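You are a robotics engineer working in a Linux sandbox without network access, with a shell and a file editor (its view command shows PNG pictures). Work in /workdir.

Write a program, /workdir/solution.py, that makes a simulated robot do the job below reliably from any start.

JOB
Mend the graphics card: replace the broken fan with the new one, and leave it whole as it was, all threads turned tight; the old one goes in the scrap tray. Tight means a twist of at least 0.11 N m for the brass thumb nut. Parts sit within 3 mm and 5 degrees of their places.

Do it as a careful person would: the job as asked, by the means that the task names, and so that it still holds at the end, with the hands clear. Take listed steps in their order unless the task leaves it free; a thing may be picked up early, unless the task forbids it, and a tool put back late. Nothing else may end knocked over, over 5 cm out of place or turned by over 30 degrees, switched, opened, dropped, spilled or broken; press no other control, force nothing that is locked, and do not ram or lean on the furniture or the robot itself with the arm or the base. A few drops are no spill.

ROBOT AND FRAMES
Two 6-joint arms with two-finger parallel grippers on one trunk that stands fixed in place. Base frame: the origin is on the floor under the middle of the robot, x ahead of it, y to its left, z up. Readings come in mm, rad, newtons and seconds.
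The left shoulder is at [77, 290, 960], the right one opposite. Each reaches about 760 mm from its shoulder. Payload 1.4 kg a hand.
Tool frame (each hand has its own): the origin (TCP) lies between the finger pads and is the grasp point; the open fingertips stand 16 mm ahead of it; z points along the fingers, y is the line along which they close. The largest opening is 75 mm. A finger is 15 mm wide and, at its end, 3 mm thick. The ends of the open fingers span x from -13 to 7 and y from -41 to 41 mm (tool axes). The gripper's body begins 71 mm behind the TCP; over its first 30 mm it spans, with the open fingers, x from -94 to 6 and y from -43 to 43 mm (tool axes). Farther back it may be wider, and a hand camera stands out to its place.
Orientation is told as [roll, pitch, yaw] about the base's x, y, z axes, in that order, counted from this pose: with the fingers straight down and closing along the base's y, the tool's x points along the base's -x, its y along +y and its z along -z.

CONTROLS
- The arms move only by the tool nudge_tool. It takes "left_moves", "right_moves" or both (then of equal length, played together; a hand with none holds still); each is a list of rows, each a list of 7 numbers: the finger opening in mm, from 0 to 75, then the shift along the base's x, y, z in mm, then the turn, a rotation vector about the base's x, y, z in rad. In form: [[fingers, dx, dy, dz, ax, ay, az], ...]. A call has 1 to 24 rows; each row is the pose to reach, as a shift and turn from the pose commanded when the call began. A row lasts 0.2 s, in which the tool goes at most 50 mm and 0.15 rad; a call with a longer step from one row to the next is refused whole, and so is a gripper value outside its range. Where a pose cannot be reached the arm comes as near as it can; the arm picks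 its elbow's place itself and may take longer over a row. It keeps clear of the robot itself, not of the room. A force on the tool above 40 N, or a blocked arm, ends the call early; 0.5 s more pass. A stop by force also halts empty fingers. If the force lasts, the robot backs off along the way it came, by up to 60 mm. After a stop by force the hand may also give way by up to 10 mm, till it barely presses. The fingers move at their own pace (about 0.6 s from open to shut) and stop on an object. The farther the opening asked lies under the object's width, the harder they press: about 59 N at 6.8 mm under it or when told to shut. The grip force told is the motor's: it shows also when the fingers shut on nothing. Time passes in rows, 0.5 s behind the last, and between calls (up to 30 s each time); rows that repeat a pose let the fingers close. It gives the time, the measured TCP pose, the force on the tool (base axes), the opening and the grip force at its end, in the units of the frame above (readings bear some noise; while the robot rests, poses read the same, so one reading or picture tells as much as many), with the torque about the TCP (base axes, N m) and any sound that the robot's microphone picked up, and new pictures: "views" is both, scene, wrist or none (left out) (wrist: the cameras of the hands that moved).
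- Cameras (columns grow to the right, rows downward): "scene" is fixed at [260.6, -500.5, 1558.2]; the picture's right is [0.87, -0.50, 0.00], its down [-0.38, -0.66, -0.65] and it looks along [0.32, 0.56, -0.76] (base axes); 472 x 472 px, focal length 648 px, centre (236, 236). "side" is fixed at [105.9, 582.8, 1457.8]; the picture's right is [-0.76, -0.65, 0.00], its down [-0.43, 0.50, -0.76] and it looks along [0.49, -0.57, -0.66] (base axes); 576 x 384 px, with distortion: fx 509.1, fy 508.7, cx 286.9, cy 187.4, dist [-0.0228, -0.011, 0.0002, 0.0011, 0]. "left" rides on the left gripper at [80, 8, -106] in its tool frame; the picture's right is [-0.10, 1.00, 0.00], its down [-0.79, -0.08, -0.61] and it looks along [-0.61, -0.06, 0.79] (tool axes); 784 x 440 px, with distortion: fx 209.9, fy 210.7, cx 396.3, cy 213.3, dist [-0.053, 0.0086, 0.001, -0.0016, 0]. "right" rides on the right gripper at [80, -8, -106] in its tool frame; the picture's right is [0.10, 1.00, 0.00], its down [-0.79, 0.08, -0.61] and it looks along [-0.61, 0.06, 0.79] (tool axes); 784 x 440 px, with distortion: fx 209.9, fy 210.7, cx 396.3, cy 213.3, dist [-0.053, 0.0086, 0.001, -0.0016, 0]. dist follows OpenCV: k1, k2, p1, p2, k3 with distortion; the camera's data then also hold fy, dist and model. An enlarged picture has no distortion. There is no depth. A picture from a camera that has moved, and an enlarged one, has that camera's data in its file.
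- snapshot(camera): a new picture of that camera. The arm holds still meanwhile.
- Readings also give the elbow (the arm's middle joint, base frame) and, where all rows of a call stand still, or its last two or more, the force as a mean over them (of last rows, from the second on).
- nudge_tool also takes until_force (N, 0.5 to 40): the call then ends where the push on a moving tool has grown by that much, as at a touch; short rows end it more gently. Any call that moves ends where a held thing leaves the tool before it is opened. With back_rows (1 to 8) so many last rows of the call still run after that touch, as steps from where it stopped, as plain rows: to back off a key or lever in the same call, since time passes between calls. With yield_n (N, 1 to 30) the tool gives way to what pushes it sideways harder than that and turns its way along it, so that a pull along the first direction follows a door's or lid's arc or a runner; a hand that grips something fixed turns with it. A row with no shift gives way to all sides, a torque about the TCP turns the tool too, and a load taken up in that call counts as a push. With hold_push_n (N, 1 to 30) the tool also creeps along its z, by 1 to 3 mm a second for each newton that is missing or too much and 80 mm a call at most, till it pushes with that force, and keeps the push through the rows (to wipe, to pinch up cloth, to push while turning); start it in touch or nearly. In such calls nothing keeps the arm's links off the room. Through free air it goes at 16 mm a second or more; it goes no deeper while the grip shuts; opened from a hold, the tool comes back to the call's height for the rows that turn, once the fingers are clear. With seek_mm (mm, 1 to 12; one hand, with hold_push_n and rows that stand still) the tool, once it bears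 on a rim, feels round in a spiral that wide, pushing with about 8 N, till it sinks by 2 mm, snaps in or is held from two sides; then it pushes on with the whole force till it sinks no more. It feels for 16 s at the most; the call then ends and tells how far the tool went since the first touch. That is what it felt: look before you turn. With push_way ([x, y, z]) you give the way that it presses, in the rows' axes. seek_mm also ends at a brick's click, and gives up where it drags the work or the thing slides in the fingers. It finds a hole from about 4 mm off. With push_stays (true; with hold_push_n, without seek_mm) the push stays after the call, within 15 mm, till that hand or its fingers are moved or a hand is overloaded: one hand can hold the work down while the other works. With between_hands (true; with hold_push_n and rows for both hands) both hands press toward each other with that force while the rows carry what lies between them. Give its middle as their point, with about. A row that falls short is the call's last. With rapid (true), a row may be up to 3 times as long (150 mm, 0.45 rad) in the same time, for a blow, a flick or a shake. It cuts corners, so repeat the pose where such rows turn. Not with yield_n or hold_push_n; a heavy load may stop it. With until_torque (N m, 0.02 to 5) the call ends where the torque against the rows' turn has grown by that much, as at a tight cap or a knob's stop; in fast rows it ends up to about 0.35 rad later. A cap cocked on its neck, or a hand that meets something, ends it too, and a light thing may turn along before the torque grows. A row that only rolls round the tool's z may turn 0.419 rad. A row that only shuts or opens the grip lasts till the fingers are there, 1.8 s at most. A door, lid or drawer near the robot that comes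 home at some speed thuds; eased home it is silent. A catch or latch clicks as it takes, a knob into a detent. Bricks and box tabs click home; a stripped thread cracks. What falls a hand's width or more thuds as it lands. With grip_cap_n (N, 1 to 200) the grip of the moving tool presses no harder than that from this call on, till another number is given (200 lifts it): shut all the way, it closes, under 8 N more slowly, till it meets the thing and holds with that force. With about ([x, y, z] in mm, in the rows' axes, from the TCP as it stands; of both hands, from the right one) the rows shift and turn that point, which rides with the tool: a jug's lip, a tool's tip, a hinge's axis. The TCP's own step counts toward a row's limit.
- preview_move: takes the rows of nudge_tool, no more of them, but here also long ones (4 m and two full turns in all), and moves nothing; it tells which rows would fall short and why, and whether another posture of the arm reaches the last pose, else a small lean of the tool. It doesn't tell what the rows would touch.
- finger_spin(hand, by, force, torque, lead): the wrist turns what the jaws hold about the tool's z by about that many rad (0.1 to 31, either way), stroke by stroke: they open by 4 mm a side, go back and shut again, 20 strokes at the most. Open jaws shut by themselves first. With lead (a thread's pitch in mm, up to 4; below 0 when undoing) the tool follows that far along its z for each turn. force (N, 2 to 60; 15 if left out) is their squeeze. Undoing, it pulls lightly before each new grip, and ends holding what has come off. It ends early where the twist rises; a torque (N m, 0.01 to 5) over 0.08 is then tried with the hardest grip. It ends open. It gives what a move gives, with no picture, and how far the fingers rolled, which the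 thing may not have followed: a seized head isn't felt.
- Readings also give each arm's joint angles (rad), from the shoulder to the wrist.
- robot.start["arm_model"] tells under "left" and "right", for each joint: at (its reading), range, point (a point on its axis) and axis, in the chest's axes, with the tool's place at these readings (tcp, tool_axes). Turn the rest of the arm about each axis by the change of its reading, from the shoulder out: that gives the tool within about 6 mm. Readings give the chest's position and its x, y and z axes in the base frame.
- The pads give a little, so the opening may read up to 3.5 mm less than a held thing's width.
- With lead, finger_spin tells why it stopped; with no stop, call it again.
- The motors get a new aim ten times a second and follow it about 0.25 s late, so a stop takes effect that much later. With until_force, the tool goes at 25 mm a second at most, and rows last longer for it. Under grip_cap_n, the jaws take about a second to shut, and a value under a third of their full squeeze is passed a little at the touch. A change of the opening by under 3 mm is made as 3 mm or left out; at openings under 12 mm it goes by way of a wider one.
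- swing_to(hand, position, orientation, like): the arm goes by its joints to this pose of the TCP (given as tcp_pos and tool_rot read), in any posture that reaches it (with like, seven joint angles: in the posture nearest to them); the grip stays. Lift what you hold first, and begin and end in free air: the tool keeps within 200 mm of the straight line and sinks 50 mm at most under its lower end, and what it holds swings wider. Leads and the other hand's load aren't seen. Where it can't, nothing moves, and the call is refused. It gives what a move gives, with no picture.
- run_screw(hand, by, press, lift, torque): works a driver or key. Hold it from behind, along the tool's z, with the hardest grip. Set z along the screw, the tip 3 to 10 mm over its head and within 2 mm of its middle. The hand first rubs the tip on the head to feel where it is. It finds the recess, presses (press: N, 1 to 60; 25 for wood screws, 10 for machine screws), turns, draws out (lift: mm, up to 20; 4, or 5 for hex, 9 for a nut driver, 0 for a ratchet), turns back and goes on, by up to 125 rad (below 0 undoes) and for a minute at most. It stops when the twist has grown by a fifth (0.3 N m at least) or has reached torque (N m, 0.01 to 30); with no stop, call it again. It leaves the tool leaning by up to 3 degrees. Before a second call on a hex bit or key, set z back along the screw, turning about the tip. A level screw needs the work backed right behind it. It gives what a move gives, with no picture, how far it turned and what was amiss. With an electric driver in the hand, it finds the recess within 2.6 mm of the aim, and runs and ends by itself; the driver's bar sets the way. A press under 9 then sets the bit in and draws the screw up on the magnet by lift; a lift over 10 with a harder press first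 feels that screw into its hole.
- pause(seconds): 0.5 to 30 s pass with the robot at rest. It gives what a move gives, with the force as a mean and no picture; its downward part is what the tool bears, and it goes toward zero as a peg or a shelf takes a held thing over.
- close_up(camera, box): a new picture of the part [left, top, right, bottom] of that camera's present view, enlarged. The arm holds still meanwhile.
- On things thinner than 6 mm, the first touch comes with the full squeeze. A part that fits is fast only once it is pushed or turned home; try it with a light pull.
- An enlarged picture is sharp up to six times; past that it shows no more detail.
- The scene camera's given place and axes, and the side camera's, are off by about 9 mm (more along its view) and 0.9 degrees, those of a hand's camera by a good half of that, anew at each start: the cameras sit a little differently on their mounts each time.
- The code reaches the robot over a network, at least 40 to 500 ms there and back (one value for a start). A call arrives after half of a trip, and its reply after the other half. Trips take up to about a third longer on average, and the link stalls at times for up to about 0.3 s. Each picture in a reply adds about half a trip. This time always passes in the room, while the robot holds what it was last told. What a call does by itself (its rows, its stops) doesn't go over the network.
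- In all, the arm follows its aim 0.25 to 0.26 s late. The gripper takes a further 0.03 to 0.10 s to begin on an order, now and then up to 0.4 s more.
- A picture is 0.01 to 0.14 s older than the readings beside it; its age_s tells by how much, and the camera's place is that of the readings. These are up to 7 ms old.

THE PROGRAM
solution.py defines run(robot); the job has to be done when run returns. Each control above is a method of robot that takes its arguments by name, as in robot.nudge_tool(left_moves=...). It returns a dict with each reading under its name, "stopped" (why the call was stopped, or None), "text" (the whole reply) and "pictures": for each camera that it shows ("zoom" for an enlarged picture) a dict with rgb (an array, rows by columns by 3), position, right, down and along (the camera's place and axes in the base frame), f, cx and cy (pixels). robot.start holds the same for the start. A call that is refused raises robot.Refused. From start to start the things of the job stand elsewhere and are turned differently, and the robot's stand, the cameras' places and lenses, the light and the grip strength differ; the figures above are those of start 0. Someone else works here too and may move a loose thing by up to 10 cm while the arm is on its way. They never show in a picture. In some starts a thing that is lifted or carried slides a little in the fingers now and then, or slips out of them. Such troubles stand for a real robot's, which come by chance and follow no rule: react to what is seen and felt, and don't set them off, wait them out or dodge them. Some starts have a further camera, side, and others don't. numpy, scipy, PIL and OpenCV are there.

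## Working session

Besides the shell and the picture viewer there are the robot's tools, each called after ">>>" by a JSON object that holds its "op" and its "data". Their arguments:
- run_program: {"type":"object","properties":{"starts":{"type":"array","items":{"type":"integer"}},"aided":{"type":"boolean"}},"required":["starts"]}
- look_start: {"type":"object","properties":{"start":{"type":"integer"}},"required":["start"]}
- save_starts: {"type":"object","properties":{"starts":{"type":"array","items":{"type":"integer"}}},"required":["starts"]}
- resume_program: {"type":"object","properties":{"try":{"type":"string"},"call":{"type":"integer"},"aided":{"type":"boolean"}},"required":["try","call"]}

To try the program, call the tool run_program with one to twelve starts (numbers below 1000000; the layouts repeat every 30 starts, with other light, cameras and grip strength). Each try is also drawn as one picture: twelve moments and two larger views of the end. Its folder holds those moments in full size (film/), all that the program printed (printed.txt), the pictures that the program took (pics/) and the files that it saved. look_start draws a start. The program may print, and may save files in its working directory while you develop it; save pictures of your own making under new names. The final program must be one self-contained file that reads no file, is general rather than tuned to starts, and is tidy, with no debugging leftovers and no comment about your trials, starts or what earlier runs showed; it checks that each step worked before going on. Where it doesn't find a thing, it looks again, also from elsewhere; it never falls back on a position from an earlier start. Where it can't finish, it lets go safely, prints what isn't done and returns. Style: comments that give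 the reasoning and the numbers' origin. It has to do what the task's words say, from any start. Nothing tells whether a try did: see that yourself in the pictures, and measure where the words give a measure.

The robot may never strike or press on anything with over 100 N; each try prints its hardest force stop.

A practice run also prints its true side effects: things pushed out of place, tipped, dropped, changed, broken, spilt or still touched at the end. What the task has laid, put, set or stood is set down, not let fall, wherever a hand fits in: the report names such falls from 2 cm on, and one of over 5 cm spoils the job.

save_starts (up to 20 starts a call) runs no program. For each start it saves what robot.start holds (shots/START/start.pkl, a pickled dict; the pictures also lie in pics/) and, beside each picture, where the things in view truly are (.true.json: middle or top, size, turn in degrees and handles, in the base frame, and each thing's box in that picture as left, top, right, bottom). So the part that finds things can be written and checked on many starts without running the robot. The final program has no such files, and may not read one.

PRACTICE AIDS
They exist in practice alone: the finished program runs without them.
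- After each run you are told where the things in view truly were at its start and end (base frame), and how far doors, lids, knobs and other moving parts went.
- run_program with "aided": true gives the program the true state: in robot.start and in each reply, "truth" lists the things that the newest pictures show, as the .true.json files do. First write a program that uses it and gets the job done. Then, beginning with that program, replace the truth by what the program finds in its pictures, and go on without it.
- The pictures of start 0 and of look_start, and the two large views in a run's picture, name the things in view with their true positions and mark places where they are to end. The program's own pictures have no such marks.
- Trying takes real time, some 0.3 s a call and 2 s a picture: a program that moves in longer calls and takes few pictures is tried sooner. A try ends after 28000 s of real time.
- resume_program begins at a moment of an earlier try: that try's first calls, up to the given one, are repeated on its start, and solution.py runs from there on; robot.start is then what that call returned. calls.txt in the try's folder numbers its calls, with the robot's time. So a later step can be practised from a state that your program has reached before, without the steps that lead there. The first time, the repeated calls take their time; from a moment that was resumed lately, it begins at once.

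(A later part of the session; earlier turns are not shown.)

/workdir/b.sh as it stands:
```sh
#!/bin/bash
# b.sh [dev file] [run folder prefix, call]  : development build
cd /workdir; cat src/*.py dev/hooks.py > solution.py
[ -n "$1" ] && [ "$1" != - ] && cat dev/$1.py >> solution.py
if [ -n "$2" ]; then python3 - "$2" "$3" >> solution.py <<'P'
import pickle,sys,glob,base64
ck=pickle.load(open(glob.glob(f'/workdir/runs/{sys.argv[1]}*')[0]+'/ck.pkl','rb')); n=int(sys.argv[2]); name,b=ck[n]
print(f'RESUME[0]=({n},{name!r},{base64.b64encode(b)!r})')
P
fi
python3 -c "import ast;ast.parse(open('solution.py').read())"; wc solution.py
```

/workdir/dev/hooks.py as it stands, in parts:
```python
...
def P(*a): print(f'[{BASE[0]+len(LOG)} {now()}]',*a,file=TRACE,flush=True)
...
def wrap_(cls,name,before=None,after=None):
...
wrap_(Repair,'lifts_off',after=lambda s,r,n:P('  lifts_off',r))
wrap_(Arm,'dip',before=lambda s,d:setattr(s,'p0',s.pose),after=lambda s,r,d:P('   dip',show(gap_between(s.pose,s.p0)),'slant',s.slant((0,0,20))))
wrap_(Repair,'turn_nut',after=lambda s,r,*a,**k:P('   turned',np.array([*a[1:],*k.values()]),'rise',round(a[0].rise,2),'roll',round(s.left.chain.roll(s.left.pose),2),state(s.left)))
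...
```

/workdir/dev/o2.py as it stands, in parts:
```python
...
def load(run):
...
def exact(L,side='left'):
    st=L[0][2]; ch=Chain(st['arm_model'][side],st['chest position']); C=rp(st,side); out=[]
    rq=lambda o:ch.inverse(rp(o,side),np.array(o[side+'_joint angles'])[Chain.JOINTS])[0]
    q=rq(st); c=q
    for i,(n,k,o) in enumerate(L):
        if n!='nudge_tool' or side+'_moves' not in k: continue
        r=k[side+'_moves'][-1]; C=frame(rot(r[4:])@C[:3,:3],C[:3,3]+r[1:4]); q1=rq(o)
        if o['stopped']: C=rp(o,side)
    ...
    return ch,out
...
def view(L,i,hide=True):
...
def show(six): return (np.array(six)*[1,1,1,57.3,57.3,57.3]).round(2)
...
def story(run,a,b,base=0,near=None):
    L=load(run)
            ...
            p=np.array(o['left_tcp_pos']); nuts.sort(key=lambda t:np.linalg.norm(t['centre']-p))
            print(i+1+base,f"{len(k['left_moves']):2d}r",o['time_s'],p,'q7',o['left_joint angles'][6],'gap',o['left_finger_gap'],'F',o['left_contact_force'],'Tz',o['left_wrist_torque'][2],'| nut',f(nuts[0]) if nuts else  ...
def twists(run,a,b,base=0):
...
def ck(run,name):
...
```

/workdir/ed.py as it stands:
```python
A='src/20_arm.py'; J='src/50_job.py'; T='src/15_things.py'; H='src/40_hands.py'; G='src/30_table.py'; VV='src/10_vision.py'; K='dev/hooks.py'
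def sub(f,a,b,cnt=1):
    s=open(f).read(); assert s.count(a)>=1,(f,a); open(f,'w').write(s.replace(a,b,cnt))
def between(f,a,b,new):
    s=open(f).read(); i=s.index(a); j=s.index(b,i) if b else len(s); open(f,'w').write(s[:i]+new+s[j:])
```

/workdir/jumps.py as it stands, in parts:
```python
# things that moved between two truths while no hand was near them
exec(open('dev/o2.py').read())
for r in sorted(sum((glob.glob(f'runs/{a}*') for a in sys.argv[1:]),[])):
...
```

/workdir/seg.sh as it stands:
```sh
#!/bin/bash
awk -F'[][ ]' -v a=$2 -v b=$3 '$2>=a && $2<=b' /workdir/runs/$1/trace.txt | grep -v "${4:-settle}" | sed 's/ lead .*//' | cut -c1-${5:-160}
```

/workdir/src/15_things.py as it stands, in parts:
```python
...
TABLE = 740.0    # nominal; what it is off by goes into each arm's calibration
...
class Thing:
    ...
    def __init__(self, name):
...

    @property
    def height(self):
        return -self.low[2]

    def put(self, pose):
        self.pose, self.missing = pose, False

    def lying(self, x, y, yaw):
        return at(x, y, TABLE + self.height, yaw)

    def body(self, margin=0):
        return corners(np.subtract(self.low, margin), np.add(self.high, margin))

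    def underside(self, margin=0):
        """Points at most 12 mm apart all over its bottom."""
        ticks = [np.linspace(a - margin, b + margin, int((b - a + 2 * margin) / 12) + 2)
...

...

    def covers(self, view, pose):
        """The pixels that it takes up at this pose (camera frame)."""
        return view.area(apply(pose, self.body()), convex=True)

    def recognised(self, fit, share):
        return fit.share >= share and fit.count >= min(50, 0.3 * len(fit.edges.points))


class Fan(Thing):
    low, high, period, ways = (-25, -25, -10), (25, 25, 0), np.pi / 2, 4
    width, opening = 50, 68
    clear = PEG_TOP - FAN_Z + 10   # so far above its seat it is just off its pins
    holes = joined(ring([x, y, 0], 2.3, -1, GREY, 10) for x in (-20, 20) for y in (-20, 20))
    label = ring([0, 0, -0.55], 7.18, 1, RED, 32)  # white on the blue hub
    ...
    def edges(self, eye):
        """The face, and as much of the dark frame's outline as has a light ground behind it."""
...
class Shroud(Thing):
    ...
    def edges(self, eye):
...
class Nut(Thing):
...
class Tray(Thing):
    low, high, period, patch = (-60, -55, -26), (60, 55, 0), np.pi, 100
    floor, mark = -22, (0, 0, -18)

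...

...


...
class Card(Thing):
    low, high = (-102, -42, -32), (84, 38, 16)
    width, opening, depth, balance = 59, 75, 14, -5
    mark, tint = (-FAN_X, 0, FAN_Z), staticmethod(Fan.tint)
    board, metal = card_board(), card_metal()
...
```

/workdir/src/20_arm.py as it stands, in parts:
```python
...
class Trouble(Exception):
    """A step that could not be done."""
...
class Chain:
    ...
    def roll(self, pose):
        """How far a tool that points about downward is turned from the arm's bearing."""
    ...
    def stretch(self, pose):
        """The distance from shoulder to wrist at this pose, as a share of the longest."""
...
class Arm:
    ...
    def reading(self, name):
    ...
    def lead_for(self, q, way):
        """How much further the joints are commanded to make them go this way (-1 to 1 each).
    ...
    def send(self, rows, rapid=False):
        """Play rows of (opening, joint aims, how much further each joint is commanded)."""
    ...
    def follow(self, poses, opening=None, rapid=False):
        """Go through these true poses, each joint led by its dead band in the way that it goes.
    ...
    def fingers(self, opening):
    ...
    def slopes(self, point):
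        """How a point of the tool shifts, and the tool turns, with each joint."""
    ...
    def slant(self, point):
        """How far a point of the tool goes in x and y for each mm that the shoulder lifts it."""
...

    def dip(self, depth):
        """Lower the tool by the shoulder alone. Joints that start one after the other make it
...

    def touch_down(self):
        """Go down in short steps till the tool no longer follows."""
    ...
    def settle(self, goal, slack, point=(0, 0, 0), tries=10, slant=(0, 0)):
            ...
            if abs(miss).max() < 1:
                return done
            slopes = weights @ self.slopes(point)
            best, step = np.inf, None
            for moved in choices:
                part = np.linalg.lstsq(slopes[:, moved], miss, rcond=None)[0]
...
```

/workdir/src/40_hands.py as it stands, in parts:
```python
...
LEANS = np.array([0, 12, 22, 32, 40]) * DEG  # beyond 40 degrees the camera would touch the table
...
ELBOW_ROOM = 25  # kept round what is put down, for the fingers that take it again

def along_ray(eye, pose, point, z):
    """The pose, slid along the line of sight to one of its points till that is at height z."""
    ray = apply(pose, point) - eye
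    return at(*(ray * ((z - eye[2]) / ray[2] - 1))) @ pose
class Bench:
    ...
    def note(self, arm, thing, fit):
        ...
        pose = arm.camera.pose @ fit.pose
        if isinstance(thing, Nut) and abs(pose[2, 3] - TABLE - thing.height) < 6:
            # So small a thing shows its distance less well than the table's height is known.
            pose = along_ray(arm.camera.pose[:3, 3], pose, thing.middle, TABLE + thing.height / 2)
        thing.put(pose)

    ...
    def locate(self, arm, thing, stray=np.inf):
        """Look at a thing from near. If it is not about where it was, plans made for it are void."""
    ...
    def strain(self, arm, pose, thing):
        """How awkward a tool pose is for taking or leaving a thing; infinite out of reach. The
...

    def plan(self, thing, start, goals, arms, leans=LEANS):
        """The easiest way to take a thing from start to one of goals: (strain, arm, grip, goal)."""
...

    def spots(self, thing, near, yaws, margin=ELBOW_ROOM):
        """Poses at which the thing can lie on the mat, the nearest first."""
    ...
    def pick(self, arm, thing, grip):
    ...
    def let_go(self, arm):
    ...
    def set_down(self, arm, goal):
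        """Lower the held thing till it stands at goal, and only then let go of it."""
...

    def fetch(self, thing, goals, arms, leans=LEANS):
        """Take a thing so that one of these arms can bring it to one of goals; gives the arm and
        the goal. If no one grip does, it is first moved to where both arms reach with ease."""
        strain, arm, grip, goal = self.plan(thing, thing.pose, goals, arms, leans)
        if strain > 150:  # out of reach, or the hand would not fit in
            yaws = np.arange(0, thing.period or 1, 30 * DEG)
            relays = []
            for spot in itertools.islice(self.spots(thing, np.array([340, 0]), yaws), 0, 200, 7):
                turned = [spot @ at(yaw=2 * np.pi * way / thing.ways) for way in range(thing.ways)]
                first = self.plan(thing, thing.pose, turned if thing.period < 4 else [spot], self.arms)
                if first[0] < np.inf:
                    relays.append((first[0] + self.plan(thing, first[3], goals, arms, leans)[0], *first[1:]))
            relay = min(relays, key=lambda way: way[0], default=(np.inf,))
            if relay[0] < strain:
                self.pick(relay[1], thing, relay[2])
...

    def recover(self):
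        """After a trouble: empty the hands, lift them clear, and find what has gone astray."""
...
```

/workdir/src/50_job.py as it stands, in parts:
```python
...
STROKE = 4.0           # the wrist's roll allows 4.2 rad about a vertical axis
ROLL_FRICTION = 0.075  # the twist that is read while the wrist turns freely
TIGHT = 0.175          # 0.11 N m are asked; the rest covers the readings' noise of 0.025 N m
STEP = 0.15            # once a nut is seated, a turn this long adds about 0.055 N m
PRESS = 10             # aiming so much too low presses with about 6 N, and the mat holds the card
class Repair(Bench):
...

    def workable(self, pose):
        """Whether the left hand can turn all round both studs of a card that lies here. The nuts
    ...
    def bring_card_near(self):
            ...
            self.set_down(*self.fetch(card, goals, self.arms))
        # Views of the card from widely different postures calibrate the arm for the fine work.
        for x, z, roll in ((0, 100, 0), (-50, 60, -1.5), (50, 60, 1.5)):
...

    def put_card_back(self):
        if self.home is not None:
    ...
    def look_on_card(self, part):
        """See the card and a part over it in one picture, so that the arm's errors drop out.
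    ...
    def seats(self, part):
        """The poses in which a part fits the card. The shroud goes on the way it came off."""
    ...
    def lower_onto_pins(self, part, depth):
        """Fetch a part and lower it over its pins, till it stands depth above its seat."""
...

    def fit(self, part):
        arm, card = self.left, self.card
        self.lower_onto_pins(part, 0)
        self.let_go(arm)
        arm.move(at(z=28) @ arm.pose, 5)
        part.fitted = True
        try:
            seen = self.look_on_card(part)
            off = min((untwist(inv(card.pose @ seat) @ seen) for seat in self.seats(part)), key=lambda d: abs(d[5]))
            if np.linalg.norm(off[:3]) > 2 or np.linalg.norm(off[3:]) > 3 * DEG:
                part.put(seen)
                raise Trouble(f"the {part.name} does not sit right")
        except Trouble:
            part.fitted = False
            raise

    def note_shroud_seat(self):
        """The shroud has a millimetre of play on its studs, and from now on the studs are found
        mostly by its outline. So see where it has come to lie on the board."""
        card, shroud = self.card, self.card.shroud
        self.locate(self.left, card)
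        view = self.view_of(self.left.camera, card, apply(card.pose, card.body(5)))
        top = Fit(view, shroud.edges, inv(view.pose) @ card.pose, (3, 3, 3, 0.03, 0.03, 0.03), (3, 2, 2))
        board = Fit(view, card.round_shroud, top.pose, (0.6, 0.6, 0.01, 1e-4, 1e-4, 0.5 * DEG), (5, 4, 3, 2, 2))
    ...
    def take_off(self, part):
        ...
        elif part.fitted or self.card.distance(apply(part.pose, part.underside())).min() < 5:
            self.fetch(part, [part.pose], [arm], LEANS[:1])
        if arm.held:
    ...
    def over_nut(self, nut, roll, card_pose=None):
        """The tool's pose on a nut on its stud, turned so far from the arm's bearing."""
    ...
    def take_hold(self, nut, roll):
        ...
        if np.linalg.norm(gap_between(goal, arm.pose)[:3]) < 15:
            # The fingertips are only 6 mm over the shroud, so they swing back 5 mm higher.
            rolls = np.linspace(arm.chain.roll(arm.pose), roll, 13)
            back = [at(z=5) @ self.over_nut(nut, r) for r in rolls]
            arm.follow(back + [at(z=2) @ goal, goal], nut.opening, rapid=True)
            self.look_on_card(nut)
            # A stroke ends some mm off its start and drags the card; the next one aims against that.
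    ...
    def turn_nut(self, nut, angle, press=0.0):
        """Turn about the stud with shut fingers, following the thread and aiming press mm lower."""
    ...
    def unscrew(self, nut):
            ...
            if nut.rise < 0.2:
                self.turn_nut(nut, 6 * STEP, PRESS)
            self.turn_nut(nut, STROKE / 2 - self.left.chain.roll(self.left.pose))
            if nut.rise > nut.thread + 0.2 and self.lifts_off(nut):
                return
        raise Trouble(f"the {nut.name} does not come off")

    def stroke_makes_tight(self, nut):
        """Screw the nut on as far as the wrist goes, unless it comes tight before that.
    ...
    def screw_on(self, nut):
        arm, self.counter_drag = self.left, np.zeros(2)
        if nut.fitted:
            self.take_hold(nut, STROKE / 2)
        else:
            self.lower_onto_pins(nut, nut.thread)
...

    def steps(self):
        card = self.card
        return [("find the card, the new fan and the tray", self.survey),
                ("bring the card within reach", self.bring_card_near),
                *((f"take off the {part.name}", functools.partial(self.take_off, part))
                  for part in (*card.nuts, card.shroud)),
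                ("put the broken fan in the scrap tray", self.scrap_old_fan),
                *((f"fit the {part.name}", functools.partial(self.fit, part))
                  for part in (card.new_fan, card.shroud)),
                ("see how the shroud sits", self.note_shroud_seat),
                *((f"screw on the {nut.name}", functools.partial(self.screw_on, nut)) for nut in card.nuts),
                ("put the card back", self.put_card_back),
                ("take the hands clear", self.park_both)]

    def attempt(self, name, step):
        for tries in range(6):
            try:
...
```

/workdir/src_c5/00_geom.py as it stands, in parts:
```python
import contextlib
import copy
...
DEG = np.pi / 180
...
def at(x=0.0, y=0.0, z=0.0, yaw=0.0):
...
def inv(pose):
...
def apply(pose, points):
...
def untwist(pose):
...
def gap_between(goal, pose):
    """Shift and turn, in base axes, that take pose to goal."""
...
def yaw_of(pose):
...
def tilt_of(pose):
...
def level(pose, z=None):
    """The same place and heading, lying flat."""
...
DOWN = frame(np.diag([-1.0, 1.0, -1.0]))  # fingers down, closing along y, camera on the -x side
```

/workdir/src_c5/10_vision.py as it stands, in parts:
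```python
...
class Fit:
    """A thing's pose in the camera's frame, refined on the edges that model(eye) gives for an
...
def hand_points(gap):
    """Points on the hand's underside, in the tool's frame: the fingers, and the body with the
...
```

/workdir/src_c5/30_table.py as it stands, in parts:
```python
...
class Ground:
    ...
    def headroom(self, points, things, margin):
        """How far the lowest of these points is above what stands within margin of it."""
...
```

```bash
cd /workdir && rm -rf src_c6 && cp -r src src_c6 && cat > t.py <<'E'
exec(open('ed.py').read())
# --- things
sub(T,'''    def recognised(self, fit, share):
        return fit.share >= share and fit.count >= min(50, 0.3 * len(fit.edges.points))
''','''    def recognised(self, fit, share):
        return fit.share >= share and fit.count >= min(50, 0.3 * len(fit.edges.points))


def both_ends_agree(fit):
    """An outline that lies one fan hole off still meets half of its edges, but all at one end."""
    ends = fit.edges.points[:, 0] < 0, fit.edges.points[:, 0] >= 0
    return all(fit.agreed[end].sum() > 0.35 * fit.shown[end].sum() - 3 for end in ends)
''')
sub(T,'''    def covers(self, view, pose):
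        area = super().covers(view, pose)''','''    def recognised(self, fit, share):
        return super().recognised(fit, share) and both_ends_agree(fit)

    def covers(self, view, pose):
        area = super().covers(view, pose)''')
sub(T,'''    low, high, period, patch = (-60, -55, -26), (60, 55, 0), np.pi, 100''','''    # It measures 120 x 110, but is easily seen a quarter turn off, so room is kept for a square.
    low, high, period, patch = (-60, -60, -26), (60, 60, 0), np.pi, 100''')
sub(T,'''    width, opening, depth, balance = 59, 75, 14, -5
''','''    opening, balance = 75, -5
''')
sub(T,'''    def put(self, pose):
        super().put(pose)
        for part''','''    @property
    def width(self):
        """It is taken by its shroud, or else by its heat sink."""
        return Shroud.width if self.shroud.fitted else 52.5

    @property
    def depth(self):
        return 14 if self.shroud.fitted else 22

    def recognised(self, fit, share):
        return super().recognised(fit, share) and (not self.shroud.fitted or both_ends_agree(fit))

    def put(self, pose):
        super().put(pose)
        for part''')
# --- arm
between(A,'    def dip(self, depth):','    def touch_down','''    def turn_joint(self, joint, angle, rows, rapid=False):
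        """Turn one joint while friction holds the others. Joints that start one after the other
        make the tool stray by millimetres; one alone takes it along a way that is known exactly."""
        aims = np.linspace(self.q, self.q + angle * np.eye(6)[joint], rows)
        self.send([(self.opening, aim, self.lead_for(aim, np.sign(aim - self.q))) for aim in aims], rapid)

    def dip(self, depth):
        """Lower the tool by the shoulder alone, along its slant."""
        self.turn_joint(1, -depth / self.slopes((0, 0, 0))[2, 1], int(depth / 1.2) + 2)

    def spin(self, roll):
        """Bring the hand to this roll by its last joint alone."""
        self.turn_joint(5, (roll - self.chain.roll(self.pose)) / self.slopes((0, 0, 0))[5, 5], 13, rapid=True)

''')
sub(A,'''                return done
''','''                return done
            if np.linalg.norm(self.reading("contact_force")) > 22:  # friction alone reads up to 15 N
                raise Trouble(f"the {self.side} hand bears on something")
''')
# --- hands
sub(H,'''        if isinstance(thing, Nut) and abs(pose[2, 3] - TABLE - thing.height) < 6:
            # So small a thing shows its distance less well than the table's height is known.
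            pose = along_ray(arm.camera.pose[:3, 3], pose, thing.middle, TABLE + thing.height / 2)
''','''        # A nut and the tray show their distance less well than the table's height is known.
        if thing is self.tray or (isinstance(thing, Nut) and abs(pose[2, 3] - TABLE - thing.height) < 6):
            pose = along_ray(arm.camera.pose[:3, 3], pose, (0, 0, -thing.height / 2), TABLE + thing.height / 2)
''')
between(H,'    def plan(self, thing, start','    def spots(','''    def deliveries(self, thing, goals, arms, leans):
        """For each arm and grip, the move that leaves the thing at the easiest of goals. These
        are pairs of the strain that is still to come from there, and a pose."""
        moves = []
        for arm, way, lean in itertools.product(arms, range(thing.ways), leans):
            grip = thing.grip(2 * np.pi * way / thing.ways, lean)
            moves.append(easiest(Move(rest + self.strain(arm, goal @ grip, thing), arm, grip, goal)
                                 for rest, goal in goals))
        return [move for move in moves if move.strain < np.inf]

    def move_from(self, thing, start, deliveries):
        return easiest(move._replace(strain=move.strain + self.strain(move.arm, start @ move.grip, thing))
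                       for move in deliveries)

    def plan(self, thing, goals, arms, leans=LEANS, relays=0):
        """The first move on the easiest way to one of goals. If no one grip will do, the thing is
        set down and taken anew on the way, so many times at the most."""
        moves = self.deliveries(thing, [(0, goal) for goal in goals], arms, leans)
        best = self.move_from(thing, thing.pose, moves)
        for _ in range(relays):
            if best.strain > AWKWARD:
                spots = itertools.islice(self.spots(thing, thing.pose[:3, 3], np.arange(12) * 30 * DEG), 0, None, 7)
                rated = ((self.move_from(thing, spot, moves).strain, spot) for spot in spots)
                stops = list(itertools.islice((pair for pair in rated if pair[0] < AWKWARD), 120))
                moves = self.deliveries(thing, stops, self.arms, LEANS)
                best = easiest([best, self.move_from(thing, thing.pose, moves)])
        return best

''')
between(H,'    def fetch(self','    def recover','''    def fetch(self, thing, goals, arms, leans=LEANS):
        """Take a thing so that one of these arms can bring it to one of goals; gives the arm and
        that goal."""
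        for relays in (2, 1, 0):
            move = self.plan(thing, goals, arms, leans, relays)
            if move.strain == np.inf:
                break
            self.pick(move.arm, thing, move.grip)
            if any(move.goal is goal for goal in goals):
                return move.arm, move.goal
            self.set_down(move.arm, move.goal)
        raise Trouble(f"the {thing.name} is out of reach")

''')
sub(H,'''

def along_ray''','''AWKWARD = 150    # more strain than any two grips within reach have, unless the hand lacks room

Move = collections.namedtuple("Move", "strain arm grip goal")


def easiest(moves):
    return min(moves, key=lambda move: move.strain, default=Move(np.inf, None, None, None))


def along_ray''')
sub('src/00_geom.py','import contextlib','import collections\nimport contextlib')
# --- job
between(J,'    def workable(','        # Views of the card','''    def workable(self, pose, spare):
        """Whether the left hand can turn all round both studs of a card that lies here, with so
        many mm to spare. The nuts need the hand upright, and that reaches only about 480 mm from
        the arm's foot."""
        arm, others = self.left, self.lying(self.card)
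        hand = np.concatenate(hand_points(Nut.opening))
        for nut in self.card.nuts:
            poses = [self.over_nut(nut, roll, pose) for roll in np.linspace(-STROKE / 2, STROKE / 2, 7)]
            if not 0.5 < arm.chain.stretch(poses[3]) < 0.975 - spare / arm.chain.length:
                return False
            if self.ground.headroom(np.concatenate([apply(p, hand) for p in poses]), others, 4 + spare) < 5:
                return False
        return True

    def bring_card_near(self):
        card = self.card
        if not self.workable(card.pose, 8):  # turning the nuts drags it about so far
            for margin, turns in ((ELBOW_ROOM, (0, -20, 20, -45, 45)), (5, np.arange(-90, 91, 15))):
                spots = self.spots(card, card.pose[:3, 3], yaw_of(card.pose) + np.array(turns) * DEG, margin)
                # 12 mm more allow for where it comes to lie.
                goals = list(itertools.islice((spot for spot in spots if self.workable(spot, 20)), 6))
                if self.plan(card, goals, self.arms).strain < np.inf:
                    break
            if self.home is None:
                self.home = level(card.pose, TABLE + card.height)
            self.set_down(*self.fetch(card, goals, self.arms))
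''')
sub(J,'''    def put_card_back(self):''','''    def work_on_card(self, step, part):
        """Do a step, but first fetch the card back if it has been moved out of reach."""
        card = self.card
        if not self.workable(card.pose, 0):
            if card.shroud.fitted and not any(nut.fitted for nut in card.nuts):
                self.take_off(card.shroud)  # the card cannot be lifted by a loose shroud
            self.bring_card_near()
        step(part)

    def put_card_back(self):''')
between(J,'    def fit(self, part):','    def note_shroud_seat','''    def fit(self, part):
        arm, card = self.left, self.card
        self.lower_onto_pins(part, 0)
        self.let_go(arm)
        arm.move(at(z=28) @ arm.pose, 5)
        part.put(self.look_on_card(part))
        off = min((untwist(inv(card.pose @ seat) @ part.pose) for seat in self.seats(part)), key=lambda d: abs(d[5]))
        if np.linalg.norm(off[:3]) > 2 or np.linalg.norm(off[3:]) > 3 * DEG:
            raise Trouble(f"the {part.name} does not sit right")
        part.fitted = True
        if part is card.shroud:
            self.note_shroud_seat()

''')
sub(J,'''        card, shroud = self.card, self.card.shroud
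        self.locate(self.left, card)
        view''','''        card, shroud = self.card, self.card.shroud
        view''')
sub(J,'''        top = Fit(view, shroud.edges, inv(view.pose) @ card.pose,''','''        top = Fit(view, shroud.edges, inv(view.pose) @ shroud.pose,''')
sub(J,'self.fetch(part, [part.pose], [arm], LEANS[:1])','self.fetch(part, [part.pose], [arm])')
sub(J,'''            # The fingertips are only 6 mm over the shroud, so they swing back 5 mm higher.
            rolls = np.linspace(arm.chain.roll(arm.pose), roll, 13)
            back = [at(z=5) @ self.over_nut(nut, r) for r in rolls]
            arm.follow(back + [at(z=2) @ goal, goal], nut.opening, rapid=True)
''','''            arm.fingers(nut.opening)
            arm.spin(roll)
''')
sub(J,'''                self.turn_nut(nut, 6 * STEP, PRESS)
''','''                self.turn_nut(nut, 6 * STEP, PRESS)
            # Left at the very end of its thread it may bind, and a long turn would take the card round.
            for _ in range(10 if nut.rise > nut.thread else 0):
                self.turn_nut(nut, STEP)
                if -self.left.reading("wrist_torque")[2] - ROLL_FRICTION > TIGHT:
                    raise Trouble(f"the {nut.name} binds")
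''')
sub(J,'''        arm, self.counter_drag = self.left, np.zeros(2)
        if nut.fitted:''','''        arm, self.counter_drag = self.left, np.zeros(2)
        if not self.card.shroud.fitted:
            self.fit(self.card.shroud)
        if nut.fitted:''')
between(J,'    def steps(self):','    def attempt','''    def steps(self):
        card = self.card

        def each(words, step, parts):
            return [(f"{words} the {part.name}", functools.partial(self.work_on_card, step, part)) for part in parts]

        return [("find the card, the new fan and the tray", self.survey),
                ("bring the card within reach", self.bring_card_near),
                *each("take off", self.take_off, [*card.nuts, card.shroud]),
                ("put the broken fan in the scrap tray", self.scrap_old_fan),
                *each("fit", self.fit, [card.new_fan, card.shroud]),
                *each("screw on", self.screw_on, card.nuts),
                ("put the card back", self.put_card_back),
                ("take the hands clear", self.park_both)]

''')
sub(J,'for tries in range(6):','for tries in range(8):')
sub(K,"wrap_(Arm,'dip',","wrap_(Arm,'spin',before=lambda s,d:setattr(s,'p0',s.pose),after=lambda s,r,d:P('   spin',show(gap_between(s.pose,s.p0))[:3],round(s.chain.roll(s.pose),2)))\nwrap_(Arm,'dip',")
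E
python3 t.py && cat > t.py <<'E'
exec(open('dev/o2.py').read())
for r in ('022_start62','022_start64','022_start69'):
    J=ck(r,'fit the new fan'); fan=J.card.new_fan
    goals=[J.card.pose@s for s in J.seats(fan)]
    for relays in (2,1,0):
        t=time.time(); m=J.plan(fan,goals,[J.left],LEANS[:1],relays)
        print(r,fan.pose[:2,3],relays,round(m.strain),m.arm.side,round(tilt_of(m.grip@DOWN)/DEG),m.goal[:3,3],round(time.time()-t,1),'s')
        if any(m.goal is g for g in goals): break
        fan.put(m.goal)
mx=[]
for r in sorted(glob.glob('runs/02[12]_*')):
    r=r.split('/')[1]; L=load(r)
    f=sorted((round(np.linalg.norm(o[s+'_contact_force'])),i+1) for i,(n,k,o) in enumerate(L) for s in('left','right') if n=='nudge_tool' and s+'_moves' in k)
    print(r,f[-5:])
E
python3 t.py
```

```text
022_start62 [617.77 -84.28] 2 138 right 40 [505.  -5. 750.] 4.8 s
022_start62 [505.  -5.] 1 51 left 22 [415. 520. 750.] 3.2 s
022_start62 [415. 520.] 0 6 left 0 [438.29 107.48 768.7 ] 0.0 s
022_start64 [639.19 107.59] 2 78 left 32 [430. 460. 750.] 3.3 s
022_start64 [430. 460.] 1 5 left 0 [437.93  99.51 768.51] 0.0 s
022_start69 [296.43 157.14] 2 8 left 0 [416.85  60.42 768.55] 0.0 s
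021_start0 [(11, 581), (11, 583), (11, 584), (12, 238), (12, 582)]
021_start3 [(11, 260), (12, 179), (13, 196), (13, 197), (14, 168)]
021_start5 [(11, 371), (13, 20), (13, 206), (13, 231), (14, 373)]
021_start7 [(10, 556), (11, 43), (11, 451), (12, 281), (14, 20)]
022_start61 [(10, 222), (10, 244), (10, 287), (11, 190), (13, 35)]
022_start62 [(9, 27), (9, 48), (10, 33), (11, 202), (12, 40)]
022_start64 [(9, 81), (9, 208), (9, 209), (10, 35), (11, 42)]
022_start66 [(9, 184), (9, 202), (9, 231), (10, 21), (11, 201)]
022_start68 [(17, 444), (23, 445), (26, 446), (29, 447), (33, 448)]
022_start69 [(11, 213), (11, 313), (11, 318), (11, 391), (12, 208)]
022_start70 [(12, 267), (12, 502), (13, 266), (13, 269), (13, 273)]
022_start71 [(12, 483), (13, 246), (13, 274), (13, 283), (15, 237)]
```

```bash
cd /workdir && ./b.sh -
```

```text
 1871 11353 92738 solution.py
```

>>> {"op": "run_program", "data": {"starts": [61,62,64,72,73,75,76,77], "aided": true}}

```text
start 61: the program ran to its end; ended at 406 s after 223 calls; force stops 0; side effects: none; picture: runs/024_start61/film.png
truly, at the start (base frame, mm): graphics card middle [318.0, 313.0, 760.0], turned -112.0 degrees; blue fan middle [327.0, 330.0, 764.0], turned -112.0 degrees; new fan middle [471.0, 153.0, 745.0], turned 18.0 degrees; fan shroud middle [317.0, 304.0, 763.0], turned -112.0 degrees; brass thumb nut middle [342.0, 366.0, 780.0], turned -112.0 degrees; brass thumb nut middle [292.0, 242.0, 780.0], turned -112.0 degrees; broken fan middle [307.0, 278.0, 764.0], turned -112.0 degrees; scrap tray top [278.0, 51.0, 744.0], turned 89.0 degrees; scrap tray middle [278.0, 51.0, 753.0], turned 89.0 degrees
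truly, at the end (base frame, mm): graphics card middle [209.0, 529.0, 760.0], turned -155.0 degrees; blue fan middle [227.0, 534.0, 764.0], turned -156.0 degrees; new fan middle [471.0, 153.0, 745.0], turned 18.0 degrees; fan shroud middle [202.0, 522.0, 763.0], turned -155.0 degrees; brass thumb nut middle [263.0, 551.0, 780.0], turned -155.0 degrees; brass thumb nut middle [141.0, 494.0, 783.0], turned -157.0 degrees; broken fan middle [176.0, 511.0, 764.0], turned -155.0 degrees; scrap tray top [278.0, 51.0, 744.0], turned 89.0 degrees; scrap tray middle [278.0, 51.0, 753.0], turned 89.0 degrees; leaflet middle [706.0, 304.0, 873.0], turned -84.0 degrees
Trying to take off the thumb nut at the card's end: the left arm stopped: left hand out of reach, approached as far as the arm can.
Trying to take off the thumb nut at the card's end: the card is not where it was.
Trying to take off the thumb nut at the card's end: the left arm stopped: left hand out of reach, approached as far as the arm can.
Trying to take off the thumb nut at the card's end: the left arm stopped: stopped in row 6 (left hand): the arm was blocked (hand on something outside); the commanded pose is now the measured one.
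Trying to take off the thumb nut at the card's end: the left arm stopped: left hand out of reach, approached as far as the arm can.
Trying to take off the thumb nut at the card's end: the left arm stopped: stopped in row 2 (left hand): the arm was blocked (hand on the robot's body); the commanded pose is now the measured one.
Trying to take off the thumb nut at the card's end: the left arm stopped: left hand out of reach, approached as far as the arm can.
Trying to take off the thumb nut at the card's end: the left arm stopped: left hand out of reach, approached as far as the arm can.
Not done: take off the thumb nut at the card's end; take off the thumb nut by the bracket; take off the shroud; put the broken fan in the scrap tray; fit the new fan; fit the shroud; screw on the thumb nut at the card's end; screw on the thumb nut by the bracket; put the card back; take the hands clear
calls 223 sim 406.1 real 491

start 62: the program ran to its end; ended at 163 s after 87 calls; force stops 0; side effects: none; picture: runs/024_start62/film.png
truly, at the start (base frame, mm): graphics card middle [467.0, 124.0, 760.0], turned -96.0 degrees; blue fan middle [472.0, 143.0, 764.0], turned -96.0 degrees; new fan middle [621.0, -97.0, 745.0], turned 156.0 degrees; fan shroud middle [469.0, 115.0, 763.0], turned -96.0 degrees; brass thumb nut middle [476.0, 182.0, 780.0], turned -96.0 degrees; brass thumb nut middle [462.0, 49.0, 780.0], turned -96.0 degrees; broken fan middle [467.0, 87.0, 764.0], turned -96.0 degrees; scrap tray top [440.0, -205.0, 744.0], turned -64.0 degrees; scrap tray middle [440.0, -205.0, 753.0], turned -64.0 degrees
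truly, at the end (base frame, mm): graphics card middle [421.0, 381.0, 760.0], turned -121.0 degrees; blue fan middle [434.0, 395.0, 764.0], turned -121.0 degrees; new fan middle [621.0, -97.0, 745.0], turned 156.0 degrees; fan shroud middle [419.0, 372.0, 763.0], turned -121.0 degrees; brass thumb nut middle [454.0, 429.0, 781.0], turned 126.0 degrees; brass thumb nut middle [384.0, 315.0, 781.0], turned 19.0 degrees; broken fan middle [405.0, 348.0, 764.0], turned -121.0 degrees; scrap tray top [440.0, -205.0, 744.0], turned -64.0 degrees; scrap tray middle [440.0, -205.0, 753.0], turned -64.0 degrees; leaflet middle [747.0, 213.0, 873.0], turned -82.0 degrees
Trying to take off the thumb nut at the card's end: the card has moved.
Trying to take off the thumb nut at the card's end: the card is not where it was.
Trying to take off the thumb nut at the card's end: the card has moved.
Trying to take off the thumb nut at the card's end: the left arm cannot reach [411. 300. 797.].
Trying to take off the thumb nut at the card's end: the left arm cannot reach [411. 300. 797.].
Trying to take off the thumb nut at the card's end: the left arm cannot reach [411. 300. 797.].
Trying to take off the thumb nut at the card's end: the left arm cannot reach [411. 300. 797.].
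Trying to take off the thumb nut at the card's end: the left arm cannot reach [411. 300. 797.].
Not done: take off the thumb nut at the card's end; take off the thumb nut by the bracket; take off the shroud; put the broken fan in the scrap tray; fit the new fan; fit the shroud; screw on the thumb nut at the card's end; screw on the thumb nut by the bracket; put the card back; take the hands clear
calls 87 sim 162.4 real 228

start 64: the program ran to its end; ended at 276 s after 158 calls; force stops 0; side effects: gpu card on the floor; gpu fan a on the floor; gpu fan worn on the floor; gpu shroud on the floor; gpu nut0 on the floor; gpu nut1 on the floor; picture: runs/024_start64/film.png
truly, at the start (base frame, mm): graphics card middle [466.0, 129.0, 760.0], turned -45.0 degrees; blue fan middle [454.0, 145.0, 764.0], turned -45.0 degrees; new fan middle [634.0, 107.0, 745.0], turned 177.0 degrees; fan shroud middle [474.0, 125.0, 763.0], turned -45.0 degrees; brass thumb nut middle [426.0, 172.0, 780.0], turned -45.0 degrees; brass thumb nut middle [522.0, 78.0, 780.0], turned -45.0 degrees; broken fan middle [494.0, 105.0, 764.0], turned -45.0 degrees; scrap tray top [438.0, -153.0, 744.0], turned 23.0 degrees; scrap tray middle [438.0, -153.0, 753.0], turned 23.0 degrees
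truly, at the end (base frame, mm): graphics card middle [272.0, 332.0, 29.0], turned -127.0 degrees; blue fan middle [281.0, 348.0, 24.0], turned -127.0 degrees; new fan middle [634.0, 107.0, 745.0], turned 177.0 degrees; fan shroud middle [265.0, 326.0, 25.0], turned -127.0 degrees; brass thumb nut middle [304.0, 380.0, 8.0], turned 168.0 degrees; brass thumb nut middle [224.0, 273.0, 8.0], turned 100.0 degrees; broken fan middle [247.0, 303.0, 24.0], turned -127.0 degrees; scrap tray top [438.0, -153.0, 744.0], turned 23.0 degrees; scrap tray middle [438.0, -153.0, 753.0], turned 23.0 degrees
Trying to take off the thumb nut at the card's end: the left arm stopped: left hand out of reach, approached as far as the arm can.
Trying to take off the thumb nut at the card's end: the card has moved.
Trying to take off the thumb nut at the card's end: the left arm stopped: left hand out of reach, approached as far as the arm can.
Trying to take off the thumb nut at the card's end: the card is not where it was.
Trying to take off the thumb nut at the card's end: the left arm stopped: left hand out of reach, approached as far as the arm can.
Trying to take off the thumb nut at the card's end: the left arm stopped: left hand out of reach, approached as far as the arm can.
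Trying to take off the thumb nut at the card's end: the left arm stopped: left hand out of reach, approached as far as the arm can.
Trying to take off the thumb nut at the card's end: the card is not where it was.
Not done: take off the thumb nut at the card's end; take off the thumb nut by the bracket; take off the shroud; put the broken fan in the scrap tray; fit the new fan; fit the shroud; screw on the thumb nut at the card's end; screw on the thumb nut by the bracket; put the card back; take the hands clear
calls 158 sim 275.6 real 354

start 72: the program ran to its end; ended at 299 s after 139 calls; force stops 0; side effects: none; picture: runs/024_start72/film.png
truly, at the start (base frame, mm): graphics card middle [414.0, 196.0, 760.0], turned -134.0 degrees; blue fan middle [430.0, 208.0, 764.0], turned -134.0 degrees; new fan middle [492.0, 0.0, 745.0], turned -54.0 degrees; fan shroud middle [410.0, 188.0, 763.0], turned -134.0 degrees; brass thumb nut middle [457.0, 236.0, 780.0], turned -134.0 degrees; brass thumb nut middle [364.0, 139.0, 780.0], turned -134.0 degrees; broken fan middle [391.0, 168.0, 764.0], turned -134.0 degrees; scrap tray top [570.0, -150.0, 744.0], turned -90.0 degrees; scrap tray middle [570.0, -150.0, 753.0], turned -90.0 degrees; leaflet middle [725.0, 198.0, 873.0], turned -79.0 degrees
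truly, at the end (base frame, mm): graphics card middle [338.0, 369.0, 760.0], turned 116.0 degrees; blue fan middle [344.0, 350.0, 764.0], turned 116.0 degrees; new fan middle [492.0, 0.0, 745.0], turned -54.0 degrees; fan shroud middle [332.0, 375.0, 763.0], turned 116.0 degrees; brass thumb nut middle [361.0, 315.0, 780.0], turned 116.0 degrees; brass thumb nut middle [303.0, 435.0, 782.0], turned -13.0 degrees; broken fan middle [320.0, 401.0, 764.0], turned 116.0 degrees; scrap tray top [570.0, -150.0, 744.0], turned -90.0 degrees; scrap tray middle [570.0, -150.0, 753.0], turned -90.0 degrees
Trying to take off the thumb nut at the card's end: the left arm stopped: left hand out of reach, approached as far as the arm can.
Trying to take off the thumb nut at the card's end: the card is not where it was.
Trying to take off the thumb nut at the card's end: the left arm stopped: left hand out of reach, approached as far as the arm can.
Trying to take off the thumb nut at the card's end: the left arm stopped: left hand out of reach, approached as far as the arm can.
Trying to take off the thumb nut at the card's end: the card is not where it was.
Trying to take off the thumb nut at the card's end: the left arm stopped: left hand out of reach, approached as far as the arm can.
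Trying to take off the thumb nut at the card's end: the card is not where it was.
Trying to take off the thumb nut at the card's end: the left arm stopped: left hand out of reach, approached as far as the arm can.
Not done: take off the thumb nut at the card's end; take off the thumb nut by the bracket; take off the shroud; put the broken fan in the scrap tray; fit the new fan; fit the shroud; screw on the thumb nut at the card's end; screw on the thumb nut by the bracket; put the card back; take the hands clear
calls 139 sim 298.9 real 362

start 73: the program ran to its end; ended at 353 s after 183 calls; force stops 0; side effects: gpu card on the floor; gpu fan a on the floor; gpu fan worn on the floor; gpu shroud on the floor; picture: runs/024_start73/film.png
truly, at the start (base frame, mm): graphics card middle [553.0, 225.0, 760.0], turned -51.0 degrees; blue fan middle [543.0, 242.0, 764.0], turned -51.0 degrees; new fan middle [328.0, -154.0, 745.0], turned 42.0 degrees; fan shroud middle [561.0, 220.0, 763.0], turned -51.0 degrees; brass thumb nut middle [519.0, 272.0, 780.0], turned -51.0 degrees; brass thumb nut middle [603.0, 168.0, 780.0], turned -51.0 degrees; broken fan middle [579.0, 198.0, 764.0], turned -51.0 degrees; scrap tray top [434.0, -5.0, 744.0], turned 81.0 degrees; scrap tray middle [434.0, -5.0, 753.0], turned 81.0 degrees
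truly, at the end (base frame, mm): graphics card middle [188.0, 295.0, 20.0], turned -4.0 degrees; blue fan middle [168.0, 299.0, 24.0], turned -4.0 degrees; new fan middle [328.0, -154.0, 745.0], turned 42.0 degrees; fan shroud middle [197.0, 298.0, 23.0], turned -4.0 degrees; brass thumb nut middle [130.0, 302.0, 40.0], turned 2.0 degrees; brass thumb nut middle [263.0, 292.0, 43.0], turned 151.0 degrees; broken fan middle [225.0, 295.0, 24.0], turned -4.0 degrees; scrap tray top [434.0, -5.0, 744.0], turned 81.0 degrees; scrap tray middle [434.0, -5.0, 753.0], turned 81.0 degrees
Trying to take off the thumb nut at the card's end: the card is not where it was.
Trying to take off the thumb nut at the card's end: the card is not where it was.
Trying to take off the thumb nut at the card's end: the card is not where it was.
Trying to take off the thumb nut at the card's end: the card is not where it was.
Trying to take off the thumb nut at the card's end: the card is not where it was.
Trying to take off the thumb nut at the card's end: the card is not where it was.
Trying to take off the thumb nut at the card's end: the card is nowhere to be seen.
Trying to take off the thumb nut at the card's end: the card is nowhere to be seen.
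Not done: take off the thumb nut at the card's end; take off the thumb nut by the bracket; take off the shroud; put the broken fan in the scrap tray; fit the new fan; fit the shroud; screw on the thumb nut at the card's end; screw on the thumb nut by the bracket; put the card back; take the hands clear
calls 183 sim 352.7 real 456

start 75: the program ran to its end; ended at 504 s after 256 calls; force stops 0; side effects: none; picture: runs/024_start75/film.png
truly, at the start (base frame, mm): graphics card middle [412.0, 116.0, 760.0], turned -54.0 degrees; blue fan middle [403.0, 133.0, 764.0], turned -54.0 degrees; new fan middle [370.0, -179.0, 745.0], turned -123.0 degrees; fan shroud middle [420.0, 110.0, 763.0], turned -54.0 degrees; brass thumb nut middle [380.0, 164.0, 780.0], turned -54.0 degrees; brass thumb nut middle [459.0, 56.0, 780.0], turned -54.0 degrees; broken fan middle [436.0, 88.0, 764.0], turned -54.0 degrees; scrap tray top [520.0, -100.0, 744.0], turned -90.0 degrees; scrap tray middle [520.0, -100.0, 753.0], turned -90.0 degrees
truly, at the end (base frame, mm): graphics card middle [255.0, 434.0, 760.0], turned -2.0 degrees; blue fan middle [236.0, 438.0, 764.0], turned -2.0 degrees; new fan middle [370.0, -179.0, 745.0], turned -123.0 degrees; fan shroud middle [264.0, 437.0, 763.0], turned -2.0 degrees; brass thumb nut middle [197.0, 439.0, 781.0], turned 80.0 degrees; brass thumb nut middle [330.0, 434.0, 782.0], turned -25.0 degrees; broken fan middle [292.0, 436.0, 764.0], turned -2.0 degrees; scrap tray top [520.0, -100.0, 744.0], turned -90.0 degrees; scrap tray middle [520.0, -100.0, 753.0], turned -90.0 degrees; leaflet middle [675.0, 260.0, 873.0], turned -91.0 degrees
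Trying to take off the thumb nut at the card's end: the left arm stopped: left hand out of reach, approached as far as the arm can.
Trying to take off the thumb nut at the card's end: the thumb nut at the card's end is not on its stud.
Trying to take off the thumb nut at the card's end: the left arm stopped: stopped in row 6 (left hand): the held thing left the tool; the commanded pose is now the measured one.
Trying to take off the thumb nut by the bracket: the left arm stopped: left hand out of reach, approached as far as the arm can.
Trying to take off the thumb nut by the bracket: the left arm stopped: left hand out of reach, approached as far as the arm can.
Trying to take off the thumb nut by the bracket: the card is not where it was.
Trying to take off the thumb nut by the bracket: the left arm stopped: left hand out of reach, approached as far as the arm can.
Trying to take off the thumb nut by the bracket: the left arm stopped: left hand out of reach, approached as far as the arm can.
Trying to take off the thumb nut by the bracket: the card is not where it was.
Trying to take off the thumb nut by the bracket: the left arm stopped: left hand out of reach, approached as far as the arm can.
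Trying to take off the thumb nut by the bracket: the left arm stopped: left hand out of reach, approached as far as the arm can.
Not done: take off the thumb nut by the bracket; take off the shroud; put the broken fan in the scrap tray; fit the new fan; fit the shroud; screw on the thumb nut at the card's end; screw on the thumb nut by the bracket; put the card back; take the hands clear
calls 256 sim 503.9 real 605

start 76: the program ran to its end; ended at 269 s after 149 calls; force stops 0; side effects: gpu card on the floor; gpu fan a on the floor; gpu fan worn on the floor; gpu shroud on the floor; picture: runs/024_start76/film.png
truly, at the start (base frame, mm): graphics card middle [433.0, 118.0, 760.0], turned -20.0 degrees; blue fan middle [416.0, 127.0, 764.0], turned -20.0 degrees; new fan middle [458.0, -147.0, 745.0], turned -112.0 degrees; fan shroud middle [442.0, 118.0, 763.0], turned -20.0 degrees; brass thumb nut middle [379.0, 140.0, 780.0], turned -20.0 degrees; brass thumb nut middle [506.0, 95.0, 780.0], turned -20.0 degrees; broken fan middle [469.0, 108.0, 764.0], turned -20.0 degrees; scrap tray top [570.0, -150.0, 744.0], turned -90.0 degrees; scrap tray middle [570.0, -150.0, 753.0], turned -90.0 degrees
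truly, at the end (base frame, mm): graphics card middle [113.0, 462.0, 20.0], turned -100.0 degrees; blue fan middle [119.0, 481.0, 24.0], turned -100.0 degrees; new fan middle [458.0, -147.0, 745.0], turned -112.0 degrees; fan shroud middle [114.0, 453.0, 23.0], turned -100.0 degrees; brass thumb nut middle [126.0, 519.0, 41.0], turned -118.0 degrees; brass thumb nut middle [103.0, 387.0, 42.0], turned 126.0 degrees; broken fan middle [110.0, 426.0, 24.0], turned -100.0 degrees; scrap tray top [570.0, -150.0, 744.0], turned -90.0 degrees; scrap tray middle [570.0, -150.0, 753.0], turned -90.0 degrees
Trying to take off the thumb nut at the card's end: the card has moved.
Trying to take off the thumb nut at the card's end: the card is not where it was.
Trying to take off the thumb nut at the card's end: the left arm stopped: left hand out of reach, approached as far as the arm can.
Trying to take off the thumb nut at the card's end: the left arm stopped: left hand out of reach, approached as far as the arm can.
Trying to take off the thumb nut at the card's end: the left arm stopped: left hand out of reach, approached as far as the arm can.
Trying to take off the thumb nut at the card's end: the card is not where it was.
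Trying to take off the thumb nut at the card's end: the left arm stopped: left hand out of reach, approached as far as the arm can.
Trying to take off the thumb nut at the card's end: the card is not where it was.
Not done: take off the thumb nut at the card's end; take off the thumb nut by the bracket; take off the shroud; put the broken fan in the scrap tray; fit the new fan; fit the shroud; screw on the thumb nut at the card's end; screw on the thumb nut by the bracket; put the card back; take the hands clear
calls 149 sim 269.0 real 369

start 77: the program ran to its end; ended at 300 s after 169 calls; force stops 0; side effects: none; picture: runs/024_start77/film.png
truly, at the start (base frame, mm): graphics card middle [510.0, 346.0, 760.0], turned -103.0 degrees; blue fan middle [517.0, 364.0, 764.0], turned -103.0 degrees; new fan middle [333.0, 108.0, 745.0], turned -134.0 degrees; fan shroud middle [511.0, 337.0, 763.0], turned -103.0 degrees; brass thumb nut middle [526.0, 402.0, 780.0], turned -103.0 degrees; brass thumb nut middle [496.0, 271.0, 780.0], turned -103.0 degrees; broken fan middle [505.0, 309.0, 764.0], turned -103.0 degrees; scrap tray top [379.0, -10.0, 744.0], turned -166.0 degrees; scrap tray middle [379.0, -10.0, 753.0], turned -166.0 degrees
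truly, at the end (base frame, mm): graphics card middle [277.0, 497.0, 760.0], turned 163.0 degrees; blue fan middle [296.0, 489.0, 764.0], turned 163.0 degrees; new fan middle [333.0, 108.0, 745.0], turned -134.0 degrees; fan shroud middle [268.0, 497.0, 763.0], turned 163.0 degrees; brass thumb nut middle [332.0, 477.0, 780.0], turned 163.0 degrees; brass thumb nut middle [204.0, 517.0, 782.0], turned 67.0 degrees; broken fan middle [242.0, 506.0, 764.0], turned 163.0 degrees; scrap tray top [379.0, -10.0, 744.0], turned -166.0 degrees; scrap tray middle [379.0, -10.0, 753.0], turned -166.0 degrees
Trying to take off the thumb nut at the card's end: the left arm stopped: left hand out of reach, approached as far as the arm can.
Trying to take off the thumb nut at the card's end: the card is not where it was.
Trying to take off the thumb nut at the card's end: the left arm stopped: left hand out of reach, approached as far as the arm can.
Trying to take off the thumb nut at the card's end: the left arm stopped: left hand out of reach, approached as far as the arm can.
Trying to take off the thumb nut at the card's end: the left arm stopped: stopped in row 9 (left hand): the held thing left the tool; the commanded pose is now the measured one.
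Trying to take off the thumb nut at the card's end: the left arm stopped: left hand out of reach, approached as far as the arm can.
Trying to take off the thumb nut at the card's end: the card is not where it was.
Trying to take off the thumb nut at the card's end: the left arm stopped: left hand out of reach, approached as far as the arm can.
Not done: take off the thumb nut at the card's end; take off the thumb nut by the bracket; take off the shroud; put the broken fan in the scrap tray; fit the new fan; fit the shroud; screw on the thumb nut at the card's end; screw on the thumb nut by the bracket; put the card back; take the hands clear
calls 169 sim 300.3 real 405
```

```bash
cd /workdir && ./seg.sh 024_start72 30 62 "travelled" 190 | head -40
```

```text
[31 63.6]      fit card span 7.5 n 342/349 0.98  [ 1.7 -0.8  1.  -0.4 -0.3  0.1] 0.1s
[31 63.6]    saw card [ 396.1  178.3  772.7 -133.2    0.4] learnt truth@31 [410, 188, 763, -134, 0]
[31 63.6]    settle 0 [-0.8 -1.4  2.4  0.1  0.2 -0.1]
[33 66.8]      fit card span 7.5 n 275/278 0.99  [ 0.5  1.8  1.7  0.1 -0.2 -0.2] 0.1s
[35 69.4]    settle 2 [-0.2  0.8 -0.   0.5  0.1  1.1]
[36 71.1]    rise pred 0.0 stud [351.  128.1] yaw [-133.4    0.2] cd [0. 0.] truth@36 [457, 236, 780, -133, 0] [365, 139, 780, -133, 0]
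[37 73.4]    turned [ 0.9 10. ] rise 0.11 roll -1.13 F [-4.1, 1.6, 6.9] T [0.03, 0.37, -0.08] gap 14.4
[38 77.7]    turned [3.13] rise 0.51 roll 2.0 F [4.4, 0.3, -0.2] T [-0.02, -0.2, -0.09] gap 14.4
[40 83.0]    reply None ['left hand out of reach, approached as far as the arm can: row 13 (row 13: joint 6 at its end (1 is at the shoulder); short by 8.0 mm and 0.175 rad)']
[41 84.1] TROUBLE the left arm stopped: left hand out of reach, approached as far as the arm can
[44 91.8]      fit card span 7.5 n 14/334 0.04 FAIL [-3.9  1.9 -3.9 -1.  -0.8  0.4] 0.1s
[45 91.8]      fit card span 33 n 74/391 0.19 FAIL [ -2.7 -15.9   1.7  -0.2  -1.5  60.2] 1.0s
[47 91.8]      fit card span 20.0 n 56/241 0.23 FAIL [-48.   22.7 -16.8  -9.4   4.4 159.3] 0.6s
[47 91.8]   scan left card False  truth@47 [435, 260, 763, -164, 0]
[47 91.8] TROUBLE the card is not where it was
[50 99.0]      fit card span 20.0 n 60/337 0.18 FAIL [ 1.2 22.6 -8.2 -3.  -2.5 30.9] 0.6s
[50 99.0]   scan left card False  truth@50 [435, 260, 763, -164, 0]
[53 106.7]      fit card span 20.0 n 63/311 0.20 FAIL [-38.4  34.   -2.9  -4.8  -1.7 107.1] 0.7s
[54 106.7]      fit card span 20.0 n 313/337 0.93  [ -4.4 -16.8   0.3  -0.   -0.2 -30.3] 0.7s
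[54 106.7]   scan left card True [ 421.7  251.9  772.  -163.8    0. ] truth@54 [435, 260, 763, -164, 0]
[56 115.4]      fit card span 7.5 n 309/316 0.98  [ 0.8  0.1 -1.1 -0.3 -0.2 -0.2] 0.1s
[56 115.4]    saw card [ 421.1  251.7  771.2 -163.8    0.2] learnt truth@56 [435, 260, 763, -164, 0]
[56 115.4]    settle 0 [-0.4  1.7  0.3  0.1  0.2  0.2]
[58 118.6]      fit card span 7.5 n 264/273 0.97  [-0.3 -1.3 -0.4 -0.2 -0.   0.5] 0.1s
[58 118.6]    settle 0 [ 0.8  0.5  1.2 -0.1 -0.2  0.3]
[59 120.9]    rise pred 0.51 stud [356.9 233.8] yaw [-163.3    0.2] cd [0. 0.] truth@59 [499, 278, 780, -164, 0] [370, 242, 781, 93, 0]
[60 126.0]    turned [4.] rise 1.02 roll 1.99 F [3.9, 0.9, -0.7] T [0.18, -0.14, -0.1] gap 14.4
[62 131.1]    reply None ['left hand out of reach, approached as far as the arm can: row 13 (row 13: joint 6 at its end (1 is at the shoulder); short by 8.0 mm and 0.192 rad)']
```

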